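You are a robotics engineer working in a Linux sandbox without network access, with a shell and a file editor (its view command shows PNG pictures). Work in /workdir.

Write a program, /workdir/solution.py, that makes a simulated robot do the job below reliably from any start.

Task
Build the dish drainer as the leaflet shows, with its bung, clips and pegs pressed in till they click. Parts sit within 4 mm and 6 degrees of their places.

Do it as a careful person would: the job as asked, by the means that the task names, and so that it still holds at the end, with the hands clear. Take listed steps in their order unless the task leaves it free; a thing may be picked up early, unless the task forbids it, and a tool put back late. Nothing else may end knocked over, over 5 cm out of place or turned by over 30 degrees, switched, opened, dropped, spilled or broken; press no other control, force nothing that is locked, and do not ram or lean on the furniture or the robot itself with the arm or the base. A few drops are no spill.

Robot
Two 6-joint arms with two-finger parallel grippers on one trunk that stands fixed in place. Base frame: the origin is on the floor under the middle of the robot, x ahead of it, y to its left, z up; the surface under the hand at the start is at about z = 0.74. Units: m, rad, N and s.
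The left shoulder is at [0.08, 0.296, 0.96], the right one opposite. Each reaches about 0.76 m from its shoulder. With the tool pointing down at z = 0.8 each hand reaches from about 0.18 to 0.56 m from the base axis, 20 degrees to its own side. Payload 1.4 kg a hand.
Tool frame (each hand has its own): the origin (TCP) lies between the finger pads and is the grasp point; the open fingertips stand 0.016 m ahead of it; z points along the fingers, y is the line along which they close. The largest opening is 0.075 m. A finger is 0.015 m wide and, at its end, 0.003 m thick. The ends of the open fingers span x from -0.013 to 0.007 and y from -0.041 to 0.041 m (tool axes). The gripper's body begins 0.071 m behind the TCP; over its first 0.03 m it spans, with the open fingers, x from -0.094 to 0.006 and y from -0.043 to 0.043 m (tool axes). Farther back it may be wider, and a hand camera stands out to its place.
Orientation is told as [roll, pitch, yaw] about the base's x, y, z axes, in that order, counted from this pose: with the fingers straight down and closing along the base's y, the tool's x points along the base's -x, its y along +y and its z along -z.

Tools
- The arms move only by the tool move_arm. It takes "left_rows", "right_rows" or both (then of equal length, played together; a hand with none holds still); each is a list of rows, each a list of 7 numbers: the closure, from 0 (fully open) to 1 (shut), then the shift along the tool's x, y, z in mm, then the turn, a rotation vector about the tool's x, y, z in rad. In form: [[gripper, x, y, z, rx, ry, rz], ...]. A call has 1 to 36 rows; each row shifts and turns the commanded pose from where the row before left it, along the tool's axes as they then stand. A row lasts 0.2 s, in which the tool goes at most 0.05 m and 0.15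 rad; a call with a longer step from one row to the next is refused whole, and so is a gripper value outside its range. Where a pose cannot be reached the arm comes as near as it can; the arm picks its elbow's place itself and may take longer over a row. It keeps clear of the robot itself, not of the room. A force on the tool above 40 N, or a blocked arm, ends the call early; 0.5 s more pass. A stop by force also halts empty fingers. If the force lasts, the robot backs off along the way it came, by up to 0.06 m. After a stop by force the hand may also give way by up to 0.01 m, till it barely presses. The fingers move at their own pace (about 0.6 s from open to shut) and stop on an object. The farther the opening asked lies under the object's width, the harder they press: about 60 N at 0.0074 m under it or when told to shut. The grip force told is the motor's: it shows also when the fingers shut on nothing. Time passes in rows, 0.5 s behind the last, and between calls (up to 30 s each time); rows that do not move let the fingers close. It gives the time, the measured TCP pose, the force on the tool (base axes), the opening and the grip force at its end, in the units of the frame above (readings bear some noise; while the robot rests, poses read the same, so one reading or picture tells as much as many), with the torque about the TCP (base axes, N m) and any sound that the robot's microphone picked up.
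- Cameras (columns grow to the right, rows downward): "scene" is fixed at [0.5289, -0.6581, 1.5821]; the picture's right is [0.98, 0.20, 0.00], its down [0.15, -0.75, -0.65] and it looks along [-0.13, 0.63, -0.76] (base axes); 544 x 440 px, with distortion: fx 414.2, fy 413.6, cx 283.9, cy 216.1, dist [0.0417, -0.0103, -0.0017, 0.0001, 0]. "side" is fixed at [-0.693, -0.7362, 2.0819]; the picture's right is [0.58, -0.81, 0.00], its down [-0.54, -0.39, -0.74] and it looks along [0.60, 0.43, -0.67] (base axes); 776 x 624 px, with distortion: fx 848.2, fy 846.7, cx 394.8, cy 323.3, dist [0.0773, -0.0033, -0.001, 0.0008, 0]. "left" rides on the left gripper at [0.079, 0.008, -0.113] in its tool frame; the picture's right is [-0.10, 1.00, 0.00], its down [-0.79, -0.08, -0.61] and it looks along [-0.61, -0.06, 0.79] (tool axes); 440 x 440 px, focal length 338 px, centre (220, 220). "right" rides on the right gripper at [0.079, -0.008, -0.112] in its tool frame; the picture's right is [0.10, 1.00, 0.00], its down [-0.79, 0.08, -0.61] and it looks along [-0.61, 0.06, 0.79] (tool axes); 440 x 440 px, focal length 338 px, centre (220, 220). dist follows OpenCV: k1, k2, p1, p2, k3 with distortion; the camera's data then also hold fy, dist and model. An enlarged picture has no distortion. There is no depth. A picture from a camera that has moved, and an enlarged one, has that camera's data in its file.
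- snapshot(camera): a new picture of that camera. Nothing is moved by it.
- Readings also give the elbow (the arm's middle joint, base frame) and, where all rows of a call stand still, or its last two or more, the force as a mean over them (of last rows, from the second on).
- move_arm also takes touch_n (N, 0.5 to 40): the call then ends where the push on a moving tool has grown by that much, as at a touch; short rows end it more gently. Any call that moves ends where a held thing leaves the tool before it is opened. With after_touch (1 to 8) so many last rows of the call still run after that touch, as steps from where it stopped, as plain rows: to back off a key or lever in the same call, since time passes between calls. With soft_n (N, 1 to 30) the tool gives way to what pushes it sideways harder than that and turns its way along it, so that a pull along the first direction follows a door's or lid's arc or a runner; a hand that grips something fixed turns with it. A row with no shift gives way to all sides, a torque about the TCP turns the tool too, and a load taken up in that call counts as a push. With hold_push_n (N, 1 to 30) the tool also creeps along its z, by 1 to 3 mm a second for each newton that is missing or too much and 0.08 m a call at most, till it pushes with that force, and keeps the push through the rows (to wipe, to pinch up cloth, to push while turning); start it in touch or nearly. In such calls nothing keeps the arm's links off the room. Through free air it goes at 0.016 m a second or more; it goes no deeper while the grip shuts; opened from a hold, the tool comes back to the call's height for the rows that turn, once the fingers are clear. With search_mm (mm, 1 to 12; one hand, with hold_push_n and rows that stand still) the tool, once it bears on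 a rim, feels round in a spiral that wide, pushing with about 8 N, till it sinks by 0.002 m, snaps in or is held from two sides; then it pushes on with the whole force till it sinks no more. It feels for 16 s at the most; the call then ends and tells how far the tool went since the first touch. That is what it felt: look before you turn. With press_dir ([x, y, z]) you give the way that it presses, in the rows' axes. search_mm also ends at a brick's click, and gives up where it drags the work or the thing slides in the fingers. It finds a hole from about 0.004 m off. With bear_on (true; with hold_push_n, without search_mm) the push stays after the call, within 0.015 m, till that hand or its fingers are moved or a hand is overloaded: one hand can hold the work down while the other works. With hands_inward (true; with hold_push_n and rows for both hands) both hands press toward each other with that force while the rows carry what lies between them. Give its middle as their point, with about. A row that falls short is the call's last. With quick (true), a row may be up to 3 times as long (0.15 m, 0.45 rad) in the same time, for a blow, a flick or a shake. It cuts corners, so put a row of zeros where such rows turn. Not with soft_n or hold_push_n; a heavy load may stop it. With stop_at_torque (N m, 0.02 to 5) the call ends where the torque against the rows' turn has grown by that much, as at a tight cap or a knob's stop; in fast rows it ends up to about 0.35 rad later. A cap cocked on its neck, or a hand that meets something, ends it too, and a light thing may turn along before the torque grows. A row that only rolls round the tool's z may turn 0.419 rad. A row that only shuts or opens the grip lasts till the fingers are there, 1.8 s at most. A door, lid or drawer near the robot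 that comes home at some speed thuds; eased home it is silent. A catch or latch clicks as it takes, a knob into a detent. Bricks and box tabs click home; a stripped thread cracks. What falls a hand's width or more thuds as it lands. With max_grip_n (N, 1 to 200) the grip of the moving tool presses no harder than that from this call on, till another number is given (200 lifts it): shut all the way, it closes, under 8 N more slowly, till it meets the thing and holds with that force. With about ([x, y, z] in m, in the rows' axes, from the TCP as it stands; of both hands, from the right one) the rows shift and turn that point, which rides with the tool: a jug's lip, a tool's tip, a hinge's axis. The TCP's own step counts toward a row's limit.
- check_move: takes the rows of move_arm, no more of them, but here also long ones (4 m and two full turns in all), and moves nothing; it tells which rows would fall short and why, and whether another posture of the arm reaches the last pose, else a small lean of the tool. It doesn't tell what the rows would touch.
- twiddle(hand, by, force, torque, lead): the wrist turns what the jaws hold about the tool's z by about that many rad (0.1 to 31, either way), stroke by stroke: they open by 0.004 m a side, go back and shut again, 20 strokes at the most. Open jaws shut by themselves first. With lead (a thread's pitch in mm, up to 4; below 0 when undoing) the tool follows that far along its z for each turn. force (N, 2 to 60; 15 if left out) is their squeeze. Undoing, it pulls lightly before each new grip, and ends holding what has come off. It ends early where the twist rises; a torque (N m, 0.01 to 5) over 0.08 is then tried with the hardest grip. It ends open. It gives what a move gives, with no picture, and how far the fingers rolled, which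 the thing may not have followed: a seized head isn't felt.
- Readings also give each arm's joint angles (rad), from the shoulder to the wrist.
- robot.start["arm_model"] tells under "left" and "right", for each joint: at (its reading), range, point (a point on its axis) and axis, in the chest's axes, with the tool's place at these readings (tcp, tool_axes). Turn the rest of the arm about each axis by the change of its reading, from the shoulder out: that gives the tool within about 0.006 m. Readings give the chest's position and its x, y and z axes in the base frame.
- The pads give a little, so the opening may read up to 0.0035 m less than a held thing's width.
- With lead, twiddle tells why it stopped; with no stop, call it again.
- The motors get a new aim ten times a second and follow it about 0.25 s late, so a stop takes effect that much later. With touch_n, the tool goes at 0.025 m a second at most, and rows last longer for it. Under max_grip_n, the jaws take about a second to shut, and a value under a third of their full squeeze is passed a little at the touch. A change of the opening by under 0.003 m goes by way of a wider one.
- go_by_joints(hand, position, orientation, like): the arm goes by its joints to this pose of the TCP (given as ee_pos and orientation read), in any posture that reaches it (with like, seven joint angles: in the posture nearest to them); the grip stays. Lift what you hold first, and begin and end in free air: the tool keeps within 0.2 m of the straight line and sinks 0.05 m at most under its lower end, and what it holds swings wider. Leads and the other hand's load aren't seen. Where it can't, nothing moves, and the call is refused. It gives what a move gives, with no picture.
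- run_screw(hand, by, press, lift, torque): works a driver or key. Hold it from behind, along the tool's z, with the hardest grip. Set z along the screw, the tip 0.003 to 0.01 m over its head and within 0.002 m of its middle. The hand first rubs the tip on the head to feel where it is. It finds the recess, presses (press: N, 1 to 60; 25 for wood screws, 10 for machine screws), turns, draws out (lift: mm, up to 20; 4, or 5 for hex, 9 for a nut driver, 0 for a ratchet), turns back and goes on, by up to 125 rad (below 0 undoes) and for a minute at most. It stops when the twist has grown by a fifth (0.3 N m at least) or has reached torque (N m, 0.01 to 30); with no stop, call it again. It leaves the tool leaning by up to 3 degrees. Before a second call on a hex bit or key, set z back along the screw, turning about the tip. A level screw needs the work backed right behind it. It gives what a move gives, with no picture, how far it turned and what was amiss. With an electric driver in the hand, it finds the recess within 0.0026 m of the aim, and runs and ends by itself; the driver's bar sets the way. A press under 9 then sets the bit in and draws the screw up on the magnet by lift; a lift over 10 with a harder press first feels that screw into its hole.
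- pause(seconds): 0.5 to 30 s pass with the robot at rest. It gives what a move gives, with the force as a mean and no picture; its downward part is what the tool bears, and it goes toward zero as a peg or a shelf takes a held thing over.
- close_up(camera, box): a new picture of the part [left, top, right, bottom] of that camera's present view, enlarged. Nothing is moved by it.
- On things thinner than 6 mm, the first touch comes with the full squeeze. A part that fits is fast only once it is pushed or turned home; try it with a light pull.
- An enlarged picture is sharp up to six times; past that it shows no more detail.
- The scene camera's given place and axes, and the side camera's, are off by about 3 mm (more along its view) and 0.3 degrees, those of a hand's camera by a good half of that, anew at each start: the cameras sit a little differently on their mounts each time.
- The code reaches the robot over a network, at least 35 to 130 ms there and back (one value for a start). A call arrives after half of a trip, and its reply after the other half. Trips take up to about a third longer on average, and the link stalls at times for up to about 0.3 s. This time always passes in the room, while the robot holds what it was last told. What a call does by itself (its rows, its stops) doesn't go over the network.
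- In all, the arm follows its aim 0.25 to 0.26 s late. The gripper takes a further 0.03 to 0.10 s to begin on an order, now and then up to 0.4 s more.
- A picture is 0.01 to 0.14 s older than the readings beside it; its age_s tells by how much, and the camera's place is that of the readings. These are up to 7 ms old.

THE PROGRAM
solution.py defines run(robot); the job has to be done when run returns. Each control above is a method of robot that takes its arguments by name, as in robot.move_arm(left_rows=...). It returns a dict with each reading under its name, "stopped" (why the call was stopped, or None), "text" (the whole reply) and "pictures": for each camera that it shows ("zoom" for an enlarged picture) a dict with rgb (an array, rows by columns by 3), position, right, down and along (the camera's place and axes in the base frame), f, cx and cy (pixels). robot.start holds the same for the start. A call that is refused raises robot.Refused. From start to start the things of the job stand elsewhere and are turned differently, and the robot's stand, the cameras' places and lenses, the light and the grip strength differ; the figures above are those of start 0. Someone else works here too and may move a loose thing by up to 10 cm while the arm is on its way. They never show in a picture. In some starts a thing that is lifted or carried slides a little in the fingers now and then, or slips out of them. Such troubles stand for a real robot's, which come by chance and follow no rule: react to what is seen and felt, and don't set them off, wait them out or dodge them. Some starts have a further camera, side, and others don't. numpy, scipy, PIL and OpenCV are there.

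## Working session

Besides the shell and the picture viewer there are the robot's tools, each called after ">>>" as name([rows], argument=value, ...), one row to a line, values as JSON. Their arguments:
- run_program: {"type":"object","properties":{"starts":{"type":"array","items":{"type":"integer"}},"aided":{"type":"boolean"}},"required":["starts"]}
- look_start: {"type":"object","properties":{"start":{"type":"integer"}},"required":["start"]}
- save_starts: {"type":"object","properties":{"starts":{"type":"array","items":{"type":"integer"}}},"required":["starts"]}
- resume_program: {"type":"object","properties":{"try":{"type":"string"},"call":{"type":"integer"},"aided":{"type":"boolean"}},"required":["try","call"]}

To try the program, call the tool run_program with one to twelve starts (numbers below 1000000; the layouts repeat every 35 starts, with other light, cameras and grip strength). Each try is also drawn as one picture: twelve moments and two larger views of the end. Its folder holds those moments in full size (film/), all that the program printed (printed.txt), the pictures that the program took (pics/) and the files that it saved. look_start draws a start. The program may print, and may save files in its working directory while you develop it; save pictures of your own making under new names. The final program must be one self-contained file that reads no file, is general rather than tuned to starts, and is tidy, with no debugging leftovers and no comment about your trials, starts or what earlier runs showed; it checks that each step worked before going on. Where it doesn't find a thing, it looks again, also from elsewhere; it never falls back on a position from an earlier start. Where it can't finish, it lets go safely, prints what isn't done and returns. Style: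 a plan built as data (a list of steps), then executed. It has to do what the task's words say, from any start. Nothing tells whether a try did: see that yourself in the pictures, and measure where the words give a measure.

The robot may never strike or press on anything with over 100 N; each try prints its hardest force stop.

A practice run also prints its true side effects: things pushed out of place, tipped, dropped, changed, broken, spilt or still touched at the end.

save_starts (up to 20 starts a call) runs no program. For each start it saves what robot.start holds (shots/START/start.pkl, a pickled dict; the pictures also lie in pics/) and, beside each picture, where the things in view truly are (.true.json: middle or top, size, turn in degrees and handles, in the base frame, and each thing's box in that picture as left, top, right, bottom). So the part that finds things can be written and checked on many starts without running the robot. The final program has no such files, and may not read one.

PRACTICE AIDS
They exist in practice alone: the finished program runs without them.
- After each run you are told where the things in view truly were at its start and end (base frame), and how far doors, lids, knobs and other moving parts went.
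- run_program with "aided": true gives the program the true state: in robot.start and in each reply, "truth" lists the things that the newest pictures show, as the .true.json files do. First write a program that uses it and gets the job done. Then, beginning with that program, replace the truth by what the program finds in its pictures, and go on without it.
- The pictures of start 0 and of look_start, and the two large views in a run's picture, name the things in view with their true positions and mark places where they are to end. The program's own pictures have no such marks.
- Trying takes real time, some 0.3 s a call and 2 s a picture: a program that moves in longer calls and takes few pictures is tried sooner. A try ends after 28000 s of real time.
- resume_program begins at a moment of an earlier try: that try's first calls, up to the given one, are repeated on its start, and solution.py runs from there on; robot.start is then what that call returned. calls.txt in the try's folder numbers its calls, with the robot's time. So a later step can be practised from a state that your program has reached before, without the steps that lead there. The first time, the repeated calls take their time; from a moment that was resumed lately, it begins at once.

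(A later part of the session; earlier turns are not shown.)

View /workdir/pics/m0.png

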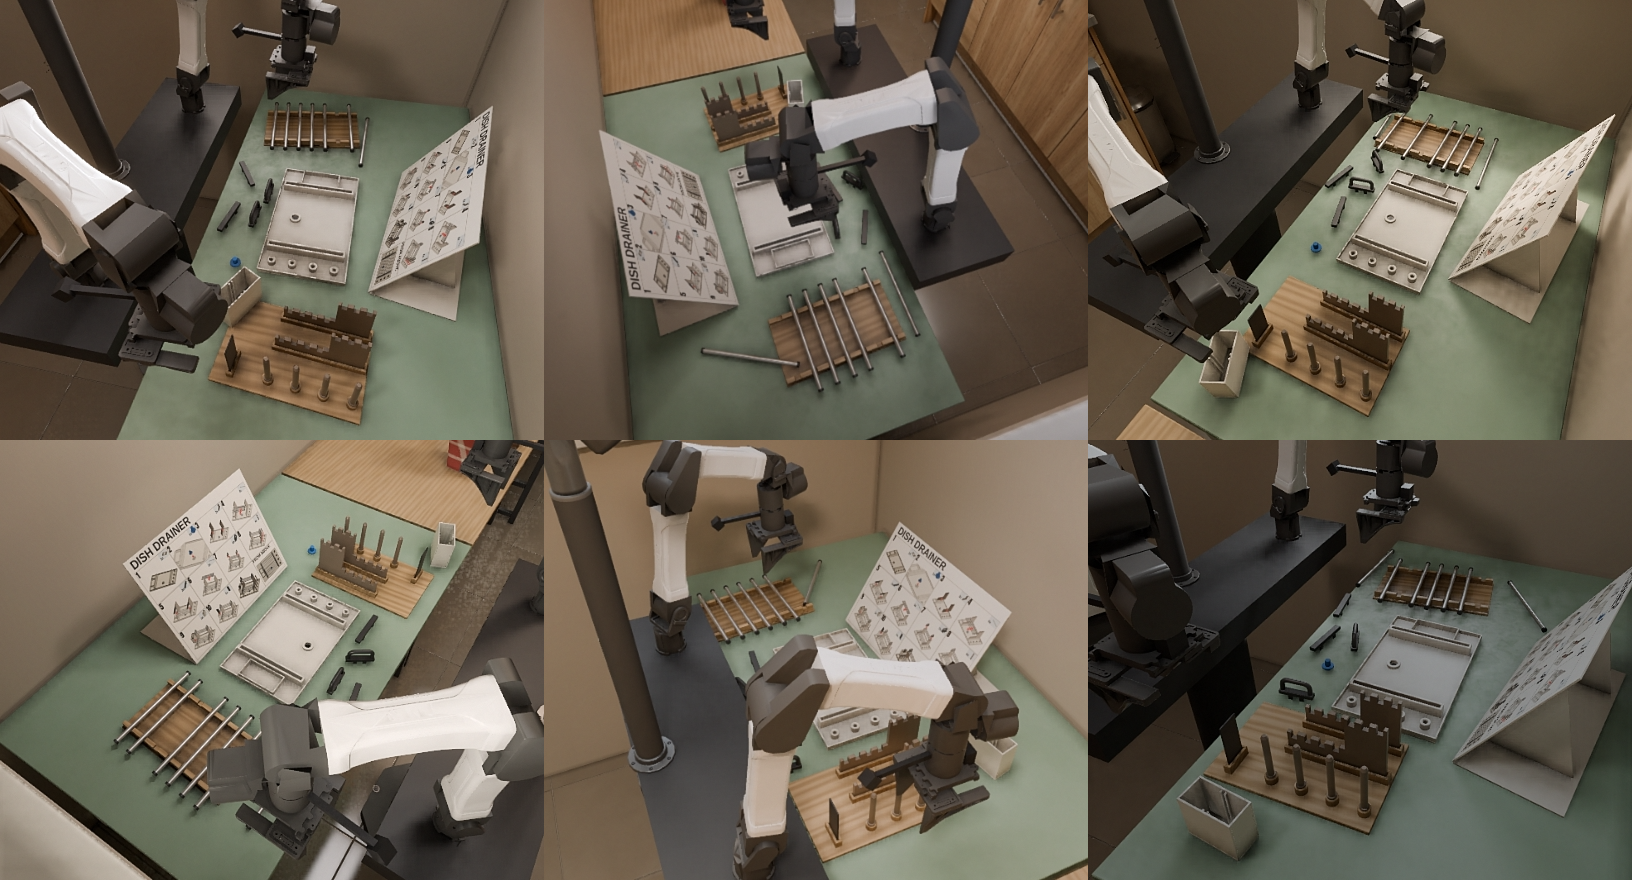

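View /workdir/pics/m1.png

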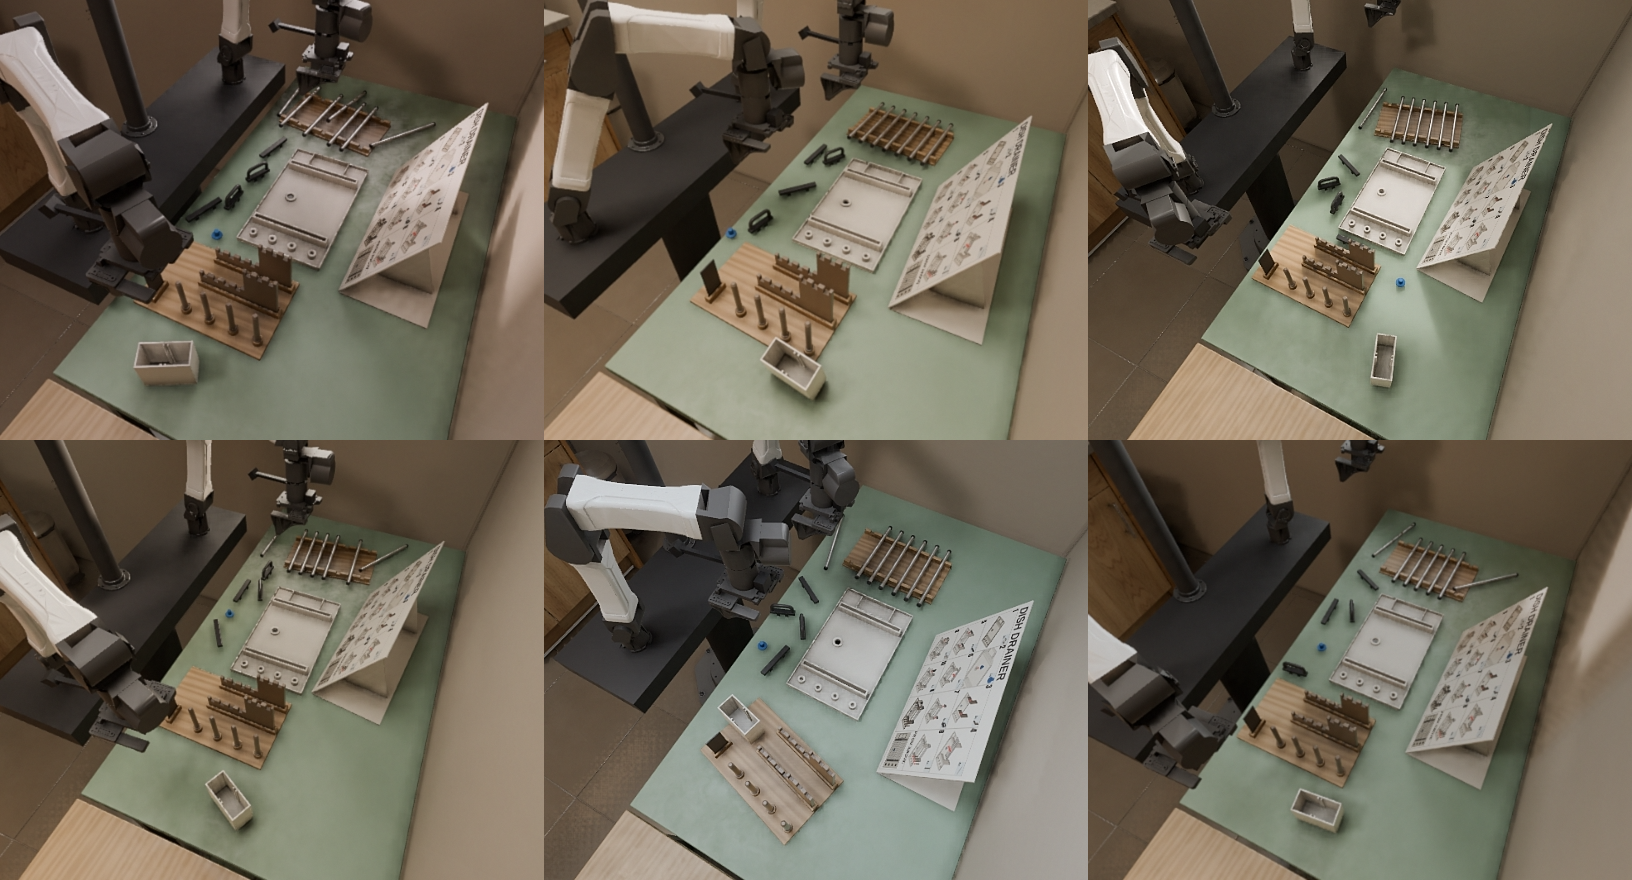

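```bash
cd /workdir; python3 -c "
import json,glob
for i in range(12):
    T={}
    for f in glob.glob(f'shots/{i}/pics/*.true.json'):
        for t in json.load(open(f))['things']:
            T[(t['name'],tuple(t['centre']))]=t
    print(i,len(T))
    by={}
    for k,t in sorted(T.items()):
        by.setdefault(k[0],[]).append('%.3f,%.3f,%.3f/%d'%(*t['centre'],t['yaw'])+('t%d'%t['tilt'] if t['tilt'] else ''))
        sz=t['size']
    for k,v in by.items(): print('   ',k,' '.join(v), [t['size'] for kk,t in T.items() if kk[0]==k][0])
"
```

```text
0 16
    cutlery pot 0.343,-0.243,0.790/-28 [0.046, 0.096, 0.085]
    drain bung 0.300,-0.131,0.752/-123 [0.026, 0.026, 0.024]
    handle clip 0.311,0.016,0.765/-3 0.328,0.103,0.765/0 [0.015, 0.072, 0.05]
    long clip 0.246,0.001,0.749/-12 0.249,0.167,0.749/33 [0.015, 0.104, 0.018]
    pot divider 0.366,-0.370,0.798/-94 [0.039, 0.003, 0.1]
    rack rod 0.280,0.392,0.761/-81t8 0.319,0.398,0.761/-81t8 0.359,0.404,0.761/-81t8 0.397,0.410,0.761/-81t8 0.438,0.416,0.761/-81t8 0.517,0.428,0.761/-81t8 0.566,0.386,0.746/-91 [0.231, 0.013, 0.013]
    rack side 0.530,-0.321,0.808/-94 0.535,-0.256,0.808/-94 [0.008, 0.18, 0.12]
1 16
    cutlery pot 0.256,-0.250,0.790/167 [0.046, 0.096, 0.085]
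    drain bung 0.270,-0.044,0.752/44 [0.026, 0.026, 0.024]
    handle clip 0.183,0.066,0.765/33 0.276,0.190,0.765/-10 [0.015, 0.072, 0.05]
    long clip 0.202,0.216,0.749/156 0.245,0.067,0.749/11 [0.015, 0.104, 0.018]
    pot divider 0.279,-0.339,0.798/-85 [0.039, 0.003, 0.1]
    rack rod 0.186,0.411,0.746/-90 0.246,0.445,0.761/-88t8 0.326,0.448,0.761/-88t8 0.365,0.449,0.761/-88t8 0.406,0.451,0.761/-88t8 0.446,0.452,0.761/-88t8 0.575,0.446,0.750/153t2 [0.231, 0.013, 0.013]
    rack side 0.428,-0.201,0.808/-85 0.433,-0.266,0.808/-85 [0.008, 0.18, 0.12]
2 16
    cutlery pot 0.304,-0.413,0.787/23t5 [0.046, 0.096, 0.085]
    drain bung 0.294,-0.079,0.752/-88 [0.026, 0.026, 0.024]
    handle clip 0.298,0.253,0.765/46 0.301,0.148,0.765/101 [0.015, 0.072, 0.05]
    long clip 0.225,0.161,0.749/-14 0.288,0.045,0.749/-166 [0.015, 0.104, 0.018]
    pot divider 0.317,-0.325,0.798/-91 [0.039, 0.003, 0.1]
    rack rod 0.230,0.480,0.746/93 0.275,0.415,0.761/-90t8 0.355,0.415,0.761/-90t8 0.435,0.415,0.761/-90t8 0.475,0.415,0.761/-90t8 0.515,0.415,0.761/-90t8 0.576,0.406,0.746/-88 [0.231, 0.013, 0.013]
    rack side 0.478,-0.268,0.808/-91 0.479,-0.203,0.808/-91 [0.008, 0.18, 0.12]
3 16
    cutlery pot 0.362,-0.468,0.782/21 [0.046, 0.096, 0.085]
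    drain bung 0.691,-0.279,0.752/-23 [0.026, 0.026, 0.024]
    handle clip 0.383,0.002,0.765/124 0.399,0.096,0.765/2 [0.015, 0.072, 0.05]
    long clip 0.341,0.121,0.749/11 0.412,-0.094,0.749/179 [0.015, 0.104, 0.018]
    pot divider 0.380,-0.340,0.798/-90 [0.039, 0.003, 0.1]
    rack rod 0.375,0.373,0.746/87 0.480,0.402,0.761/-94t8 0.520,0.400,0.761/-94t8 0.560,0.397,0.761/-94t8 0.599,0.394,0.761/-94t8 0.680,0.388,0.761/-94t8 0.720,0.385,0.761/-94t8 [0.231, 0.013, 0.013]
    rack side 0.540,-0.280,0.808/-90 0.540,-0.215,0.808/-90 [0.008, 0.18, 0.12]
4 16
    cutlery pot 0.605,-0.199,0.782/13 [0.046, 0.096, 0.085]
    drain bung 0.260,0.172,0.752/45 [0.026, 0.026, 0.024]
    handle clip 0.190,0.191,0.765/18 0.200,-0.056,0.765/-97 [0.015, 0.072, 0.05]
    long clip 0.231,0.054,0.749/18 0.246,0.269,0.749/174 [0.015, 0.104, 0.018]
    pot divider 0.230,-0.240,0.798/-90 [0.039, 0.003, 0.1]
    rack rod 0.199,0.486,0.761/-86t8 0.239,0.489,0.761/-86t8 0.279,0.492,0.761/-86t8 0.318,0.495,0.761/-86t8 0.359,0.498,0.761/-86t8 0.399,0.501,0.761/-86t8 0.515,0.546,0.750/56t2 [0.231, 0.013, 0.013]
    rack side 0.390,-0.180,0.808/-90 0.390,-0.115,0.808/-90 [0.008, 0.18, 0.12]
5 16
    cutlery pot 0.379,-0.441,0.782/-95 [0.046, 0.096, 0.085]
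    drain bung 0.338,-0.026,0.752/-51 [0.026, 0.026, 0.024]
    handle clip 0.325,-0.134,0.765/96 0.356,0.073,0.765/21 [0.015, 0.072, 0.05]
    long clip 0.263,0.198,0.749/8 0.290,0.056,0.749/-7 [0.015, 0.104, 0.018]
    pot divider 0.318,-0.324,0.798/-89 [0.039, 0.003, 0.1]
    rack rod 0.257,0.429,0.746/87 0.330,0.357,0.761/-82t8 0.409,0.368,0.761/-82t8 0.448,0.373,0.761/-82t8 0.489,0.379,0.761/-82t8 0.528,0.384,0.761/-82t8 0.682,0.396,0.746/-58 [0.231, 0.013, 0.013]
    rack side 0.475,-0.194,0.808/-89 0.477,-0.259,0.808/-89 [0.008, 0.18, 0.12]
6 16
    cutlery pot 0.351,-0.470,0.782/117 [0.046, 0.096, 0.085]
    drain bung 0.258,-0.151,0.752/-161 [0.026, 0.026, 0.024]
    handle clip 0.241,-0.038,0.765/-3 0.254,0.068,0.765/153 [0.015, 0.072, 0.05]
    long clip 0.191,-0.099,0.749/-21 0.243,0.185,0.749/-16 [0.015, 0.104, 0.018]
    pot divider 0.230,-0.340,0.798/-90 [0.039, 0.003, 0.1]
    rack rod 0.187,0.447,0.746/-89 0.238,0.386,0.761/-97t8 0.317,0.376,0.761/-97t8 0.367,0.448,0.761/-101t10 0.396,0.365,0.761/-97t8 0.436,0.360,0.761/-97t8 0.557,0.397,0.750/53t2 [0.231, 0.013, 0.013]
    rack side 0.390,-0.280,0.808/-90 0.390,-0.215,0.808/-90 [0.008, 0.18, 0.12]
7 16
    cutlery pot 0.581,-0.327,0.786/-96t12 [0.046, 0.096, 0.085]
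    drain bung 0.263,-0.090,0.752/-90 [0.026, 0.026, 0.024]
    handle clip 0.312,-0.034,0.765/-16 0.358,0.280,0.765/-31 [0.015, 0.072, 0.05]
    long clip 0.301,0.276,0.749/-6 0.328,0.120,0.749/-43 [0.015, 0.104, 0.018]
    pot divider 0.339,-0.247,0.798/-93 [0.039, 0.003, 0.1]
    rack rod 0.366,0.500,0.761/-95t8 0.406,0.496,0.761/-95t8 0.446,0.492,0.761/-95t8 0.485,0.489,0.761/-95t8 0.526,0.485,0.761/-95t8 0.566,0.482,0.761/-95t8 0.605,0.478,0.761/-95t8 [0.231, 0.013, 0.013]
    rack side 0.502,-0.196,0.808/-93 0.506,-0.131,0.808/-93 [0.008, 0.18, 0.12]
8 16
    cutlery pot 0.730,-0.479,0.782/17 [0.046, 0.096, 0.085]
    drain bung 0.687,-0.270,0.752/88 [0.026, 0.026, 0.024]
    handle clip 0.355,-0.066,0.765/-47 0.413,-0.119,0.765/-179 [0.015, 0.072, 0.05]
    long clip 0.374,0.035,0.749/63 0.519,-0.220,0.749/90 [0.015, 0.104, 0.018]
    pot divider 0.357,-0.391,0.798/-91 [0.039, 0.003, 0.1]
    rack rod 0.326,0.325,0.746/-89 0.435,0.297,0.761/-77t8 0.474,0.306,0.761/-77t8 0.511,0.315,0.761/-77t8 0.552,0.324,0.761/-77t8 0.590,0.333,0.761/-77t8 0.629,0.342,0.761/-77t8 [0.231, 0.013, 0.013]
    rack side 0.518,-0.335,0.808/-91 0.519,-0.270,0.808/-91 [0.008, 0.18, 0.12]
9 16
    cutlery pot 0.522,-0.414,0.782/-117 [0.046, 0.096, 0.085]
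    drain bung 0.260,0.095,0.752/90 [0.026, 0.026, 0.024]
    handle clip 0.295,0.305,0.765/-3 0.311,0.212,0.765/-157 [0.015, 0.072, 0.05]
    long clip 0.254,0.197,0.749/0 0.265,0.010,0.749/35 [0.015, 0.104, 0.018]
    pot divider 0.289,-0.270,0.798/-91 [0.039, 0.003, 0.1]
    rack rod 0.242,0.498,0.746/88 0.350,0.444,0.761/-85t8 0.390,0.448,0.761/-85t8 0.430,0.451,0.761/-85t8 0.469,0.455,0.761/-85t8 0.550,0.462,0.761/-85t8 0.637,0.532,0.750/-121t10 [0.231, 0.013, 0.013]
    rack side 0.450,-0.214,0.808/-91 0.452,-0.149,0.808/-91 [0.008, 0.18, 0.12]
10 16
    cutlery pot 0.374,-0.335,0.790/76 [0.046, 0.096, 0.085]
    drain bung 0.288,-0.124,0.752/-124 [0.026, 0.026, 0.024]
    handle clip 0.281,-0.005,0.765/112 0.358,-0.024,0.765/33 [0.015, 0.072, 0.05]
    long clip 0.307,0.098,0.749/-122 0.345,-0.146,0.749/171 [0.015, 0.104, 0.018]
    pot divider 0.361,-0.410,0.798/-106 [0.039, 0.003, 0.1]
    rack rod 0.282,0.306,0.746/105 0.417,0.314,0.761/-91t8 0.457,0.313,0.761/-91t8 0.495,0.312,0.761/-91t8 0.537,0.311,0.761/-91t8 0.577,0.310,0.761/-91t8 0.617,0.310,0.761/-91t8 [0.231, 0.013, 0.013]
    rack side 0.531,-0.395,0.808/-106 0.549,-0.333,0.808/-106 [0.008, 0.18, 0.12]
11 16
    cutlery pot 0.553,-0.354,0.782/-84 [0.046, 0.096, 0.085]
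    drain bung 0.333,0.049,0.752/114 [0.026, 0.026, 0.024]
    handle clip 0.307,-0.055,0.765/97 0.356,0.199,0.765/-152 [0.015, 0.072, 0.05]
    long clip 0.292,0.175,0.749/4 0.340,0.346,0.749/-119 [0.015, 0.104, 0.018]
    pot divider 0.311,-0.241,0.798/-90 [0.039, 0.003, 0.1]
    rack rod 0.339,0.571,0.746/73t127 0.425,0.481,0.761/-92t8 0.465,0.480,0.761/-92t8 0.504,0.478,0.761/-92t8 0.545,0.477,0.761/-92t8 0.585,0.475,0.761/-92t8 0.692,0.503,0.750/43t7 [0.231, 0.013, 0.013]
    rack side 0.471,-0.182,0.808/-90 0.471,-0.117,0.808/-90 [0.008, 0.18, 0.12]
```

```bash
cd /workdir; cat > solution.py <<'E'
import numpy as np, time, os, sys
from scipy.spatial.transform import Rotation as Rot
R0=np.diag([-1.,1,-1])
def pose(r,h):
    return np.array(r[h+'_ee_pos']), Rot.from_euler('xyz',r[h+'_orientation']).as_matrix()@R0
def run(robot):
    print(os.getcwd(), sys.path, os.listdir('.'), dir(robot))
    r=robot.start
    t=time.time()
    def mv(**k):
        t=time.time()
        r=robot.move_arm(**k)
        print('---',time.time()-t, list(r['pictures']), r['stopped']); print(r['text'])
        return r
    r=mv(left_rows=[[0,0,0,0,0,0,0]])
    print(r.keys())
    r=mv(left_rows=[[0,-20,0,0,0,0,0]]*3)
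    for i in range(4):
        r=mv(left_rows=[[0,-1,0,0,0,0,0]])
    for i in range(4):
        r=mv(left_rows=[[0,1,0,0,0,0,0]])
    r=mv(left_rows=[[0,0,0,0,0,0,0]])
    r=mv(left_rows=[[0,0,0,0,0,0,0]])
    print(robot.check_move(left_rows=[[0,-400,0,0,0,0,0]]))
    print(robot.check_move(left_rows=[[0,-40,0,0,0,0,0]]))
    t=time.time(); r=robot.snapshot(camera='left'); print(time.time()-t, r['text'],r.keys())
    t=time.time(); r=robot.close_up(camera='left',box=[110,110,330,330]); print(time.time()-t, r['text'],r.keys())
    t=time.time(); r=robot.pause(seconds=1); print(time.time()-t, r['text'],r.keys())
E
```

```text
(no output)
```

>>> run_program(starts=[0])

```text
start 0: the program ran to its end; ended at 12 s after 17 calls; force stops 0; side effects: none; picture: runs/003_start0/film.png
truly, at the start (base frame, m): rack side middle [0.535, -0.256, 0.808], turned -94.0 degrees; rack side middle [0.53, -0.321, 0.808], turned -94.0 degrees; rack rod middle [0.28, 0.392, 0.761], turned -81.0 degrees; rack rod middle [0.319, 0.398, 0.761], turned -81.0 degrees; rack rod middle [0.359, 0.404, 0.761], turned -81.0 degrees; rack rod middle [0.397, 0.41, 0.761], turned -81.0 degrees; rack rod middle [0.438, 0.416, 0.761], turned -81.0 degrees; rack rod middle [0.566, 0.386, 0.746], turned -91.0 degrees; rack rod middle [0.517, 0.428, 0.761], turned -81.0 degrees; cutlery pot middle [0.343, -0.243, 0.79], turned -28.0 degrees; pot divider middle [0.366, -0.37, 0.798], turned -94.0 degrees; drain bung middle [0.3, -0.131, 0.752], turned -123.0 degrees; long clip middle [0.249, 0.167, 0.749], turned 33.0 degrees; handle clip middle [0.328, 0.103, 0.765], turned 0.0 degrees; long clip middle [0.246, 0.001, 0.749], turned -12.0 degrees; handle clip middle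 [0.311, 0.016, 0.765], turned -3.0 degrees
truly, at the end (base frame, m): rack side middle [0.535, -0.256, 0.808], turned -94.0 degrees; rack side middle [0.53, -0.321, 0.808], turned -94.0 degrees; rack rod middle [0.28, 0.392, 0.761], turned -81.0 degrees; rack rod middle [0.319, 0.398, 0.761], turned -81.0 degrees; rack rod middle [0.359, 0.404, 0.761], turned -81.0 degrees; rack rod middle [0.397, 0.41, 0.761], turned -81.0 degrees; rack rod middle [0.438, 0.416, 0.761], turned -81.0 degrees; rack rod middle [0.566, 0.386, 0.746], turned -91.0 degrees; rack rod middle [0.517, 0.428, 0.761], turned -81.0 degrees; cutlery pot middle [0.343, -0.243, 0.79], turned -28.0 degrees; pot divider middle [0.366, -0.37, 0.798], turned -94.0 degrees; drain bung middle [0.3, -0.131, 0.752], turned -123.0 degrees; long clip middle [0.249, 0.167, 0.749], turned 33.0 degrees; handle clip middle [0.328, 0.103, 0.765], turned 0.0 degrees; long clip middle [0.246, 0.001, 0.749], turned -12.0 degrees; handle clip middle [0.311, 0.016, 0.765], turned -3.0 degrees
0.37, 0.0, 1.312, 1.457, 1.576, 0.173]
left_elbow: [0.1744, 0.2786, 1.206]
right_ee_pos: [0.2847, -0.4307, 0.9828]
right_orientation: [-0.014, -0.003, -0.004]
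right_force: [-0.6, 0.0, -1.1]
right_mean force: [-0.29, -0.06, -0.18]
right_moment: [0.0, -0.01, 0.01]
right_finger_gap: 0.0748
right_grasp_force: 0.2
right_joint angles: [-0.447, 0.093, 0.0, 1.717, 1.323, 1.583, -0.443]
right_elbow: [0.0973, -0.3169, 1.2226]
left joints allow a turn about the tool's z of: [2.269, -1.92]
chest position: [0.0, -0.0001, 0.9599]
chest axes: [[1.0, 0.0, 0.0], [0.0, 1.0, 0.0], [0.0, 0.0, 1.0]]
{'stopped': None, 'text': 'left hand would fall short: row 1 (row 1: joint 4 at its end (1 is at the shoulder); short by 0.361 m and 0.0 rad; no clear posture reaches the last pose from here)', 'left hand would fall short': 'row 1 (row 1: joint 4 at its end (1 is at the shoulder); short by 0.361 m and 0.0 rad; no clear posture reaches the last pose from here)', 'pictures': {}}
{'stopped': None, 'text': 'every row is in reach', 'every row is in reach': '', 'pictures': {}}
0.8073930740356445 taken dict_keys(['stopped', 'text', 'taken', 'pictures'])
0.8307323455810547 2.00 times; it has an f, cx and cy of its own dict_keys(['stopped', 'text', '2.00 times; it has an f, cx and cy of its own', 'pictures'])
0.8634459972381592 clock: 11.9
left_ee_pos: [0.3769, 0.238, 0.9983]
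left_orientation: [0.004, -0.003, 0.0]
left_force: [1.1, 0.7, 1.1]
left_mean force: [1.07, -0.09, 0.48]
left_moment: [0.01, 0.02, 0.01]
left_finger_gap: 0.075
left_grasp_force: 0.1
left_joint angles: [0.173, 0.37, 0.0, 1.312, 1.457, 1.576, 0.173]
left_elbow: [0.1744, 0.2786, 1.206]
right_ee_pos: [0.2847, -0.4307, 0.9828]
right_orientation: [-0.014, -0.003, -0.004]
right_force: [-2.0, -0.3, -0.3]
right_mean force: [0.41, 0.12, 0.01]
right_moment: [0.04, 0.0, -0.01]
right_finger_gap: 0.0748
right_grasp_force: 0.1
right_joint angles: [-0.447, 0.093, 0.0, 1.717, 1.323, 1.583, -0.443]
right_elbow: [0.0973, -0.3169, 1.2226]
chest position: [0.0, -0.0001, 0.9599]
chest axes: [[1.0, 0.0, 0.0], [0.0, 1.0, 0.0], [0.0, 0.0, 1.0]] dict_keys(['stopped', 'text', 'clock', 'left_ee_pos', 'left_orientation', 'left_force', 'left_mean force', 'left_moment', 'left_finger_gap', 'left_grasp_force', 'left_joint angles', 'left_elbow', 'right_ee_pos', 'right_orientation', 'right_force', 'right_mean force', 'right_moment', 'right_finger_gap', 'right_grasp_force', 'right_joint angles', 'right_elbow', 'chest position', 'chest axes', 'pictures'])
```

```bash
cd /workdir; cat runs/002_start0/printed.txt | grep -v -e right_ -e chest | cut -c1-700
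```

```text
cat: runs/002_start0/printed.txt: No such file or directory
```

```bash
cd /workdir; cat runs/003_start0/printed.txt | grep -v -e right_ -e chest -e elbow -e gap -e grasp -e allow| cut -c1-900 | head -120; ls runs/003_start0/pics; cat runs/003_start0/calls.txt
```

```text
--- 0.7788534164428711 [] None
clock: 0.8
left_ee_pos: [0.3167, 0.2388, 0.9988]
left_orientation: [0.001, -0.01, 0.0]
left_force: [0.3, 0.0, 0.4]
left_mean force: [0.08, 0.14, -0.2]
left_moment: [-0.05, 0.02, 0.0]
left_joint angles: [0.204, 0.126, 0.0, 1.614, 1.391, 1.574, 0.204]
--- 0.8708670139312744 [] None
clock: 2.0
left_ee_pos: [0.3762, 0.2375, 1.0002]
left_orientation: [0.002, -0.014, 0.0]
left_force: [-6.0, 0.4, -2.7]
left_moment: [0.0, -0.01, 0.05]
left_joint angles: [0.175, 0.358, 0.0, 1.319, 1.452, 1.576, 0.175]
--- 0.5493569374084473 [] None
clock: 2.8
left_ee_pos: [0.3765, 0.2373, 1.0003]
left_orientation: [0.002, -0.016, 0.0]
left_force: [-1.7, -0.3, -0.9]
left_moment: [0.0, -0.04, 0.0]
left_joint angles: [0.175, 0.358, 0.0, 1.319, 1.45, 1.576, 0.175]
--- 0.5663347244262695 [] None
clock: 3.5
left_ee_pos: [0.3781, 0.238, 0.9998]
left_orientation: [0.004, -0.012, 0.0]
left_force: [-2.0, 0.1, -0.7]
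left_moment: [-0.03, -0.03, -0.01]
left_joint angles: [0.173, 0.367, 0.0, 1.309, 1.454, 1.576, 0.173]
--- 0.5671510696411133 [] None
clock: 4.3
left_ee_pos: [0.3781, 0.238, 0.9998]
left_orientation: [0.004, -0.012, 0.0]
left_force: [-1.9, 0.3, -1.6]
left_moment: [0.0, 0.01, -0.02]
left_joint angles: [0.173, 0.367, 0.0, 1.309, 1.454, 1.576, 0.173]
--- 0.5262603759765625 [] None
clock: 5.2
left_ee_pos: [0.3797, 0.2371, 1.0]
left_orientation: [0.004, -0.012, -0.002]
left_force: [-5.2, 1.3, -1.2]
left_moment: [0.02, -0.05, -0.01]
left_joint angles: [0.175, 0.375, 0.0, 1.297, 1.459, 1.576, 0.173]
--- 1.1572825908660889 [] None
clock: 6.0
left_ee_pos: [0.3805, 0.2377, 1.0004]
left_orientation: [0.002, -0.014, 0.0]
left_force: [-0.2, -0.5, 1.1]
left_moment: [-0.02, 0.02, 0.02]
left_joint angles: [0.171, 0.375, 0.0, 1.295, 1.459, 1.576, 0.171]
--- 0.5331745147705078 [] None
clock: 6.8
left_ee_pos: [0.3788, 0.2374, 0.9993]
left_orientation: [0.003, -0.009, 0.0]
left_force: [3.9, -0.7, 2.0]
left_moment: [0.0, 0.04, -0.02]
left_joint angles: [0.173, 0.375, 0.0, 1.3, 1.459, 1.576, 0.173]
--- 0.5682370662689209 [] None
clock: 7.6
left_ee_pos: [0.3784, 0.2378, 0.9991]
left_orientation: [0.003, -0.007, 0.0]
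left_force: [2.4, -0.7, 0.8]
left_moment: [0.0, 0.05, 0.02]
left_joint angles: [0.171, 0.374, 0.0, 1.302, 1.459, 1.576, 0.171]
--- 0.6020336151123047 [] None
clock: 8.4
left_ee_pos: [0.3775, 0.2374, 0.9989]
left_orientation: [0.003, -0.007, -0.002]
left_force: [4.5, -0.7, 2.1]
left_moment: [-0.03, 0.04, 0.0]
left_joint angles: [0.175, 0.37, 0.0, 1.307, 1.457, 1.576, 0.173]
--- 0.5773983001708984 [] None
clock: 9.2
left_ee_pos: [0.3769, 0.238, 0.9983]
left_orientation: [0.004, -0.003, 0.0]
left_force: [1.3, -0.6, 1.0]
left_mean force: [1.11, -0.54, 0.54]
left_moment: [-0.03, 0.02, -0.04]
left_joint angles: [0.173, 0.37, 0.0, 1.312, 1.457, 1.576, 0.173]
--- 0.540987491607666 [] None
clock: 10.0
left_ee_pos: [0.3769, 0.238, 0.9983]
left_orientation: [0.004, -0.003, 0.0]
left_force: [1.3, 0.1, 0.7]
left_mean force: [1.46, -0.09, 0.35]
left_moment: [0.01, 0.02, 0.0]
left_joint angles: [0.173, 0.37, 0.0, 1.312, 1.457, 1.576, 0.173]
{'stopped': None, 'text': 'left hand would fall short: row 1 (row 1: joint 4 at its end (1 is at the shoulder); short by 0.361 m and 0.0 rad; no clear posture reaches the last pose from here)', 'left hand would fall short': 'row 1 (row 1: joint 4 at its end (1 is at the shoulder); short by 0.361 m and 0.0 rad; no clear posture reaches the last pose from here)', 'pictures': {}}
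{'stopped': None, 'text': 'every row is in reach', 'every row is in reach': '', 'pictures': {}}
0.8073930740356445 taken dict_keys(['stopped', 'text', 'taken', 'pictures'])
0.8307323455810547 2.00 times; it has an f, cx and cy of its own dict_keys(['stopped', 'text', '2.00 times; it has an f, cx and cy of its own', 'pictures'])
0.8634459972381592 clock: 11.9
left_ee_pos: [0.3769, 0.238, 0.9983]
left_orientation: [0.004, -0.003, 0.0]
left_force: [1.1, 0.7, 1.1]
left_mean force: [1.07, -0.09, 0.48]
left_moment: [0.01, 0.02, 0.01]
left_joint angles: [0.173, 0.37, 0.0, 1.312, 1.457, 1.576, 0.173]
000_left.json
000_left.png
000_right.json
000_right.png
000_scene.json
000_scene.png
000_side.json
000_side.png
016_left.json
016_left.png
018_zoom.json
018_zoom.png
1 0.8 s move_arm
2 2.0 s move_arm
3 2.8 s move_arm
4 3.5 s move_arm
5 4.3 s move_arm
6 5.2 s move_arm
7 6.0 s move_arm
8 6.8 s move_arm
9 7.6 s move_arm
10 8.4 s move_arm
11 9.2 s move_arm
12 10.0 s move_arm
13 10.1 s check_move
14 10.1 s check_move
15 10.2 s snapshot
16 10.3 s close_up
17 11.9 s pause
```

```bash
mkdir -p /workdir/dev; cd /workdir; cat > dev/base.py <<'E'
import numpy as np, time, pickle, cv2
from scipy.spatial.transform import Rotation as Rot
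np.set_printoptions(precision=4,suppress=True,linewidth=160)
R0=np.diag([-1.,1,-1])
def T(R=None,p=(0,0,0)):
    M=np.eye(4); M[:3,3]=p
    if R is not None: M[:3,:3]=R
    return M
def inv(M):
    return T(M[:3,:3].T,-M[:3,:3].T@M[:3,3])
def rv(v): return Rot.from_rotvec(v).as_matrix()
def logR(R): return Rot.from_matrix(R).as_rotvec()
def pose(r,h):
    return T(Rot.from_euler('xyz',r[h+'_orientation']).as_matrix()@R0,r[h+'_ee_pos'])
def tool(p,yaw=0,pitch=0,roll=0):
    return T(Rot.from_euler('xyz',[roll,pitch,yaw],degrees=True).as_matrix()@R0,p)
class Kin:
    def __init__(s,start,h):
        m=start['arm_model'][h]; k=[0,1,3,4,5,6]
        c=np.array(start['chest position'])
        s.at=np.array(m['at'])[k]; s.rng=np.array(m['range'])[k]
        s.pt=np.array(m['point'])[k]+c; s.ax=np.array(m['axis'])[k]; s.ax/=np.linalg.norm(s.ax,axis=1)[:,None]
        u,_,v=np.linalg.svd(np.array(m['tool_axes']).T)
        s.M=T(u@v,np.array(m['tcp'])+c)
    def fk(s,q,jac=False):
        A=np.eye(4); P=[];X=[]
        for i in range(6):
            P.append(A[:3,:3]@s.pt[i]+A[:3,3]); X.append(A[:3,:3]@s.ax[i])
            R=cv2.Rodrigues(s.ax[i]*(q[i]-s.at[i]))[0]
            A=A@T(R,s.pt[i]-R@s.pt[i])
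        E=A@s.M
        if not jac: return E
        X=np.array(X);P=np.array(P)
        return E,np.vstack([np.cross(X,E[:3,3]-P).T,X.T]),P
    def ik(s,G,q):
        q=np.array(q,float)
        for i in range(60):
            E,J,_=s.fk(q,True)
            e=np.r_[G[:3,3]-E[:3,3],logR(G[:3,:3]@E[:3,:3].T)]
            if np.abs(e).max()<1e-5: return q
            d=np.linalg.solve(J.T@J+1e-5*np.eye(6),J.T@e)
            q=np.clip(q+d*min(1,.4/np.abs(d).max()),s.rng[:,0],s.rng[:,1])
        return None
class Arm:
    def __init__(s,robot,h):
        s.robot=robot;s.h=h;s.r=robot.start;s.cmd=pose(s.r,h);s.g=0.;s.kin=Kin(robot.start,h)
    @property
    def P(s): return pose(s.r,s.h)
    @property
    def q(s): return np.array(s.r[s.h+'_joint angles'])[[0,1,3,4,5,6]]
    def rows(s,goals,step=.04,turn=.13):
        rows=[];A=s.cmd
        for G in goals:
            d=G[:3,3]-A[:3,3]; w=logR(A[:3,:3].T@G[:3,:3])
            n=max(1,int(np.ceil(max(np.linalg.norm(d)/step,np.linalg.norm(w)/turn))))
            for i in range(n):
                R=A[:3,:3]@rv(w*i/n)
                rows.append([s.g,*(R.T@d/n*1000),*(w/n)])
            A=G
        return [[float(x) for x in r] for r in rows]
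    def go(s,*goals,step=.04,turn=.13,**k):
        rows=s.rows(goals,step,turn)
        for i in range(0,len(rows),36):
            s.r=s.robot.move_arm(**{s.h+'_rows':rows[i:i+36]},**k)
            if s.r['stopped']:
                print('STOP',s.r['stopped']); s.cmd=s.P; return False
        s.cmd=goals[-1].copy()
        return True
    def grip(s,g,n=1,**k):
        s.g=g
        s.r=s.robot.move_arm(**{s.h+'_rows':[[g,0,0,0,0,0,0]]*n},**k)
    def show(s,tag=''):
        h=s.h;r=s.r
        e=inv(s.cmd)@s.P
        print(tag,h,'t',r['clock'],'p',s.P[:3,3],'err',(s.P[:3,3]-s.cmd[:3,3])*1e3,np.degrees(logR(e[:3,:3])).round(1),'F',r[h+'_force'],'gap',r[h+'_finger_gap'],r[h+'_grasp_force'],'q',s.q)
LOG=[]
def shot(robot,cam,box=None,arms=(),tag=''):
    r=robot.snapshot(camera=cam) if box is None else robot.close_up(camera=cam,box=box)
    p=list(r['pictures'].values())[0]
    LOG.append(dict(cam=cam,box=box,pic=p,tag=tag,truth=r.get('truth'),read={a.h:{k:v for k,v in a.r.items() if k not in('pictures','text')} for a in arms}))
    return p
def dump():
    pickle.dump(LOG,open('log.pkl','wb'))
E
cat > solution.py <<'E'
import sys; sys.path.insert(0,'/workdir/dev')
from base import *
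def run(robot):
    L=Arm(robot,'left');R=Arm(robot,'right')
    print(L.kin.fk(L.q)-L.P)
    L.go(tool([.45,.05,1.05],-10,-60)); L.show()
    print(L.kin.fk(L.q)-L.P)
    shot(robot,'left',arms=[L])
    for y in (0.17,0.0,-0.15):
        L.go(tool([.55,y,1.0],0,-25)); L.show()
        shot(robot,'left',arms=[L])
    dump()
E
```

```text
(no output)
```

>>> run_program(starts=[0])

```text
start 0: the program ran to its end; ended at 6 s after 8 calls; force stops 0; side effects: none; picture: runs/004_start0/film.png
truly, at the start (base frame, m): rack side middle [0.535, -0.256, 0.808], turned -94.0 degrees; rack side middle [0.53, -0.321, 0.808], turned -94.0 degrees; rack rod middle [0.28, 0.392, 0.761], turned -81.0 degrees; rack rod middle [0.319, 0.398, 0.761], turned -81.0 degrees; rack rod middle [0.359, 0.404, 0.761], turned -81.0 degrees; rack rod middle [0.397, 0.41, 0.761], turned -81.0 degrees; rack rod middle [0.438, 0.416, 0.761], turned -81.0 degrees; rack rod middle [0.566, 0.386, 0.746], turned -91.0 degrees; rack rod middle [0.517, 0.428, 0.761], turned -81.0 degrees; cutlery pot middle [0.343, -0.243, 0.79], turned -28.0 degrees; pot divider middle [0.366, -0.37, 0.798], turned -94.0 degrees; drain bung middle [0.3, -0.131, 0.752], turned -123.0 degrees; long clip middle [0.249, 0.167, 0.749], turned 33.0 degrees; handle clip middle [0.328, 0.103, 0.765], turned 0.0 degrees; long clip middle [0.246, 0.001, 0.749], turned -12.0 degrees; handle clip middle [0.311, 0.016, 0.765], turned -3.0 degrees
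truly, at the end (base frame, m): rack side middle [0.535, -0.256, 0.808], turned -94.0 degrees; rack side middle [0.53, -0.321, 0.808], turned -94.0 degrees; rack rod middle [0.28, 0.392, 0.761], turned -81.0 degrees; rack rod middle [0.319, 0.398, 0.761], turned -81.0 degrees; rack rod middle [0.359, 0.404, 0.761], turned -81.0 degrees; rack rod middle [0.397, 0.41, 0.761], turned -81.0 degrees; rack rod middle [0.438, 0.416, 0.761], turned -81.0 degrees; rack rod middle [0.566, 0.386, 0.746], turned -91.0 degrees; rack rod middle [0.517, 0.428, 0.761], turned -81.0 degrees; cutlery pot middle [0.343, -0.243, 0.79], turned -28.0 degrees; pot divider middle [0.366, -0.37, 0.798], turned -94.0 degrees; drain bung middle [0.3, -0.131, 0.752], turned -123.0 degrees; long clip middle [0.249, 0.167, 0.749], turned 33.0 degrees; handle clip middle [0.328, 0.103, 0.765], turned 0.0 degrees; long clip middle [0.246, 0.001, 0.749], turned -12.0 degrees; handle clip middle [0.311, 0.016, 0.765], turned -3.0 degrees
[[ 0.     -0.0001  0.001   0.0004]
 [-0.0001  0.     -0.     -0.0004]
 [-0.001  -0.      0.      0.0001]
 [ 0.      0.      0.      0.    ]]
 left t 2.4 p [0.4505 0.0509 1.0528] err [0.5 0.9 2.8] [ 0.3 -0.3 -0.3] F [1.7, -1.7, 1.6] gap 0.075 0.1 q [0.698 0.07  1.777 0.304 2.016 0.284]
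[[ 0.0008 -0.0011  0.0007  0.0003]
 [-0.0015  0.0002  0.0004  0.0002]
 [-0.0006 -0.0009  0.001   0.0003]
 [ 0.      0.      0.      0.    ]]
 left t 4.1 p [0.5519 0.1668 1.0027] err [ 1.9 -3.2  2.7] [ 0.3 -1.   0.1] F [-5.0, 1.3, -2.8] gap 0.075 0.0 q [0.281 0.826 0.581 1.297 1.686 0.251]
 left t 5.0 p [0.5713 0.1341 1.0093] err [ 21.3 134.1   9.3] [ 1.9 -5.7 -0.6] F [-2.3, 1.3, -2.6] gap 0.075 0.1 q [0.332 0.965 0.312 1.344 1.707 0.298]
 left t 5.8 p [0.5702 0.1239 0.9885] err [ 20.2 273.9 -11.5] [ 1.2 -3.7 -0.7] F [-2.4, 1.0, -1.7] gap 0.075 0.2 q [0.351 1.014 0.293 1.353 1.716 0.323]
```

```bash
cd /workdir; cat > dev/mont.py <<'E'
import sys,glob
from PIL import Image,ImageDraw
def mont(fs,out,cols=3,scale=1):
    ims=[Image.open(f).convert('RGB') for f in fs]
    w=int(max(i.width for i in ims)*scale);h=int(max(i.height for i in ims)*scale)
    cols=min(cols,len(ims))
    W=Image.new('RGB',(w*cols,h*((len(ims)+cols-1)//cols)))
    for k,(i,f) in enumerate(zip(ims,fs)):
        if scale!=1: i=i.resize((int(i.width*scale),int(i.height*scale)),Image.LANCZOS)
        ImageDraw.Draw(i).text((2,2),f.split('/')[-1],fill=(255,255,0))
        W.paste(i,(k%cols*w,k//cols*h))
    W.save(out)
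if __name__=='__main__':
    mont(sys.argv[3:],'/workdir/pics/m.png',int(sys.argv[1]),float(sys.argv[2]))
E
python3 dev/mont.py 2 1.3 $(ls runs/004_start0/pics/*.png | grep -v 000_)
```

```text
(no output)
```

View /workdir/pics/m.png

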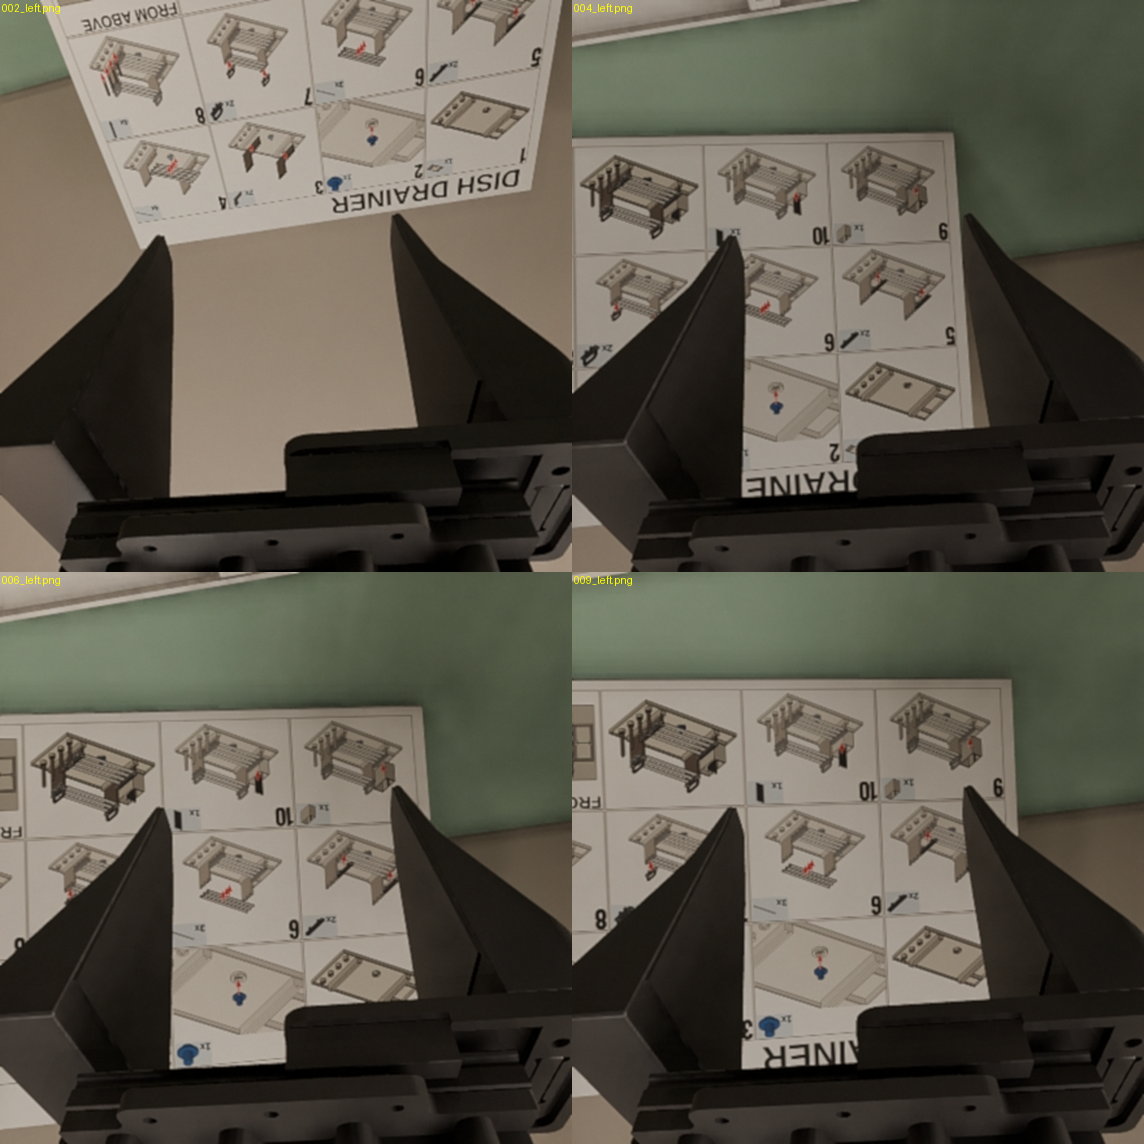

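```bash
cd /workdir; cat > solution.py <<'E'
import sys; sys.path.insert(0,'/workdir/dev')
from base import *
def tiles(robot,cam,A,x0,y0,x1,y1,n,tag):
    for y in range(y0,y1,n):
        for x in range(x0,x1,n):
            shot(robot,cam,[x,y,x+n,y+n],[A],tag)
def run(robot):
    L=Arm(robot,'left');R=Arm(robot,'right')
    L.go(tool([.45,.05,1.02],-10,-50)); L.show()
    shot(robot,'left',arms=[L])
    tiles(robot,'left',L,0,0,440,220,110,'leaf')
    dump()
E
```

```text
(no output)
```

>>> run_program(starts=[0])

```text
start 0: the program ran to its end; ended at 3 s after 10 calls; force stops 0; side effects: none; picture: runs/005_start0/film.png
truly, at the start (base frame, m): rack side middle [0.535, -0.256, 0.808], turned -94.0 degrees; rack side middle [0.53, -0.321, 0.808], turned -94.0 degrees; rack rod middle [0.28, 0.392, 0.761], turned -81.0 degrees; rack rod middle [0.319, 0.398, 0.761], turned -81.0 degrees; rack rod middle [0.359, 0.404, 0.761], turned -81.0 degrees; rack rod middle [0.397, 0.41, 0.761], turned -81.0 degrees; rack rod middle [0.438, 0.416, 0.761], turned -81.0 degrees; rack rod middle [0.566, 0.386, 0.746], turned -91.0 degrees; rack rod middle [0.517, 0.428, 0.761], turned -81.0 degrees; cutlery pot middle [0.343, -0.243, 0.79], turned -28.0 degrees; pot divider middle [0.366, -0.37, 0.798], turned -94.0 degrees; drain bung middle [0.3, -0.131, 0.752], turned -123.0 degrees; long clip middle [0.249, 0.167, 0.749], turned 33.0 degrees; handle clip middle [0.328, 0.103, 0.765], turned 0.0 degrees; long clip middle [0.246, 0.001, 0.749], turned -12.0 degrees; handle clip middle [0.311, 0.016, 0.765], turned -3.0 degrees
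truly, at the end (base frame, m): rack side middle [0.535, -0.256, 0.808], turned -94.0 degrees; rack side middle [0.53, -0.321, 0.808], turned -94.0 degrees; rack rod middle [0.28, 0.392, 0.761], turned -81.0 degrees; rack rod middle [0.319, 0.398, 0.761], turned -81.0 degrees; rack rod middle [0.359, 0.404, 0.761], turned -81.0 degrees; rack rod middle [0.397, 0.41, 0.761], turned -81.0 degrees; rack rod middle [0.438, 0.416, 0.761], turned -81.0 degrees; rack rod middle [0.566, 0.386, 0.746], turned -91.0 degrees; rack rod middle [0.517, 0.428, 0.761], turned -81.0 degrees; cutlery pot middle [0.343, -0.243, 0.79], turned -28.0 degrees; pot divider middle [0.366, -0.37, 0.798], turned -94.0 degrees; drain bung middle [0.3, -0.131, 0.752], turned -123.0 degrees; long clip middle [0.249, 0.167, 0.749], turned 33.0 degrees; handle clip middle [0.328, 0.103, 0.765], turned 0.0 degrees; long clip middle [0.246, 0.001, 0.749], turned -12.0 degrees; handle clip middle [0.311, 0.016, 0.765], turned -3.0 degrees
 left t 2.0 p [0.4496 0.0511 1.0235] err [-0.4  1.1  3.5] [ 0.1 -0.  -0.4] F [0.7, -0.8, 1.6] gap 0.075 0.1 q [0.67  0.178 1.653 0.501 1.943 0.34 ]
```

```bash
cd /workdir; python3 -c "
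import pickle,numpy as np,glob
from PIL import Image
L=pickle.load(open(sorted(glob.glob('runs/*/log.pkl'))[-1],'rb'))
t=[l['pic']['rgb'] for l in L[1:]]
W=np.vstack([np.hstack(t[:4]),np.hstack(t[4:])])[::-1,::-1]
Image.fromarray(np.clip(W*1.5,0,255).astype('uint8')).save('pics/m.png')"
```

```text
(no output)
```

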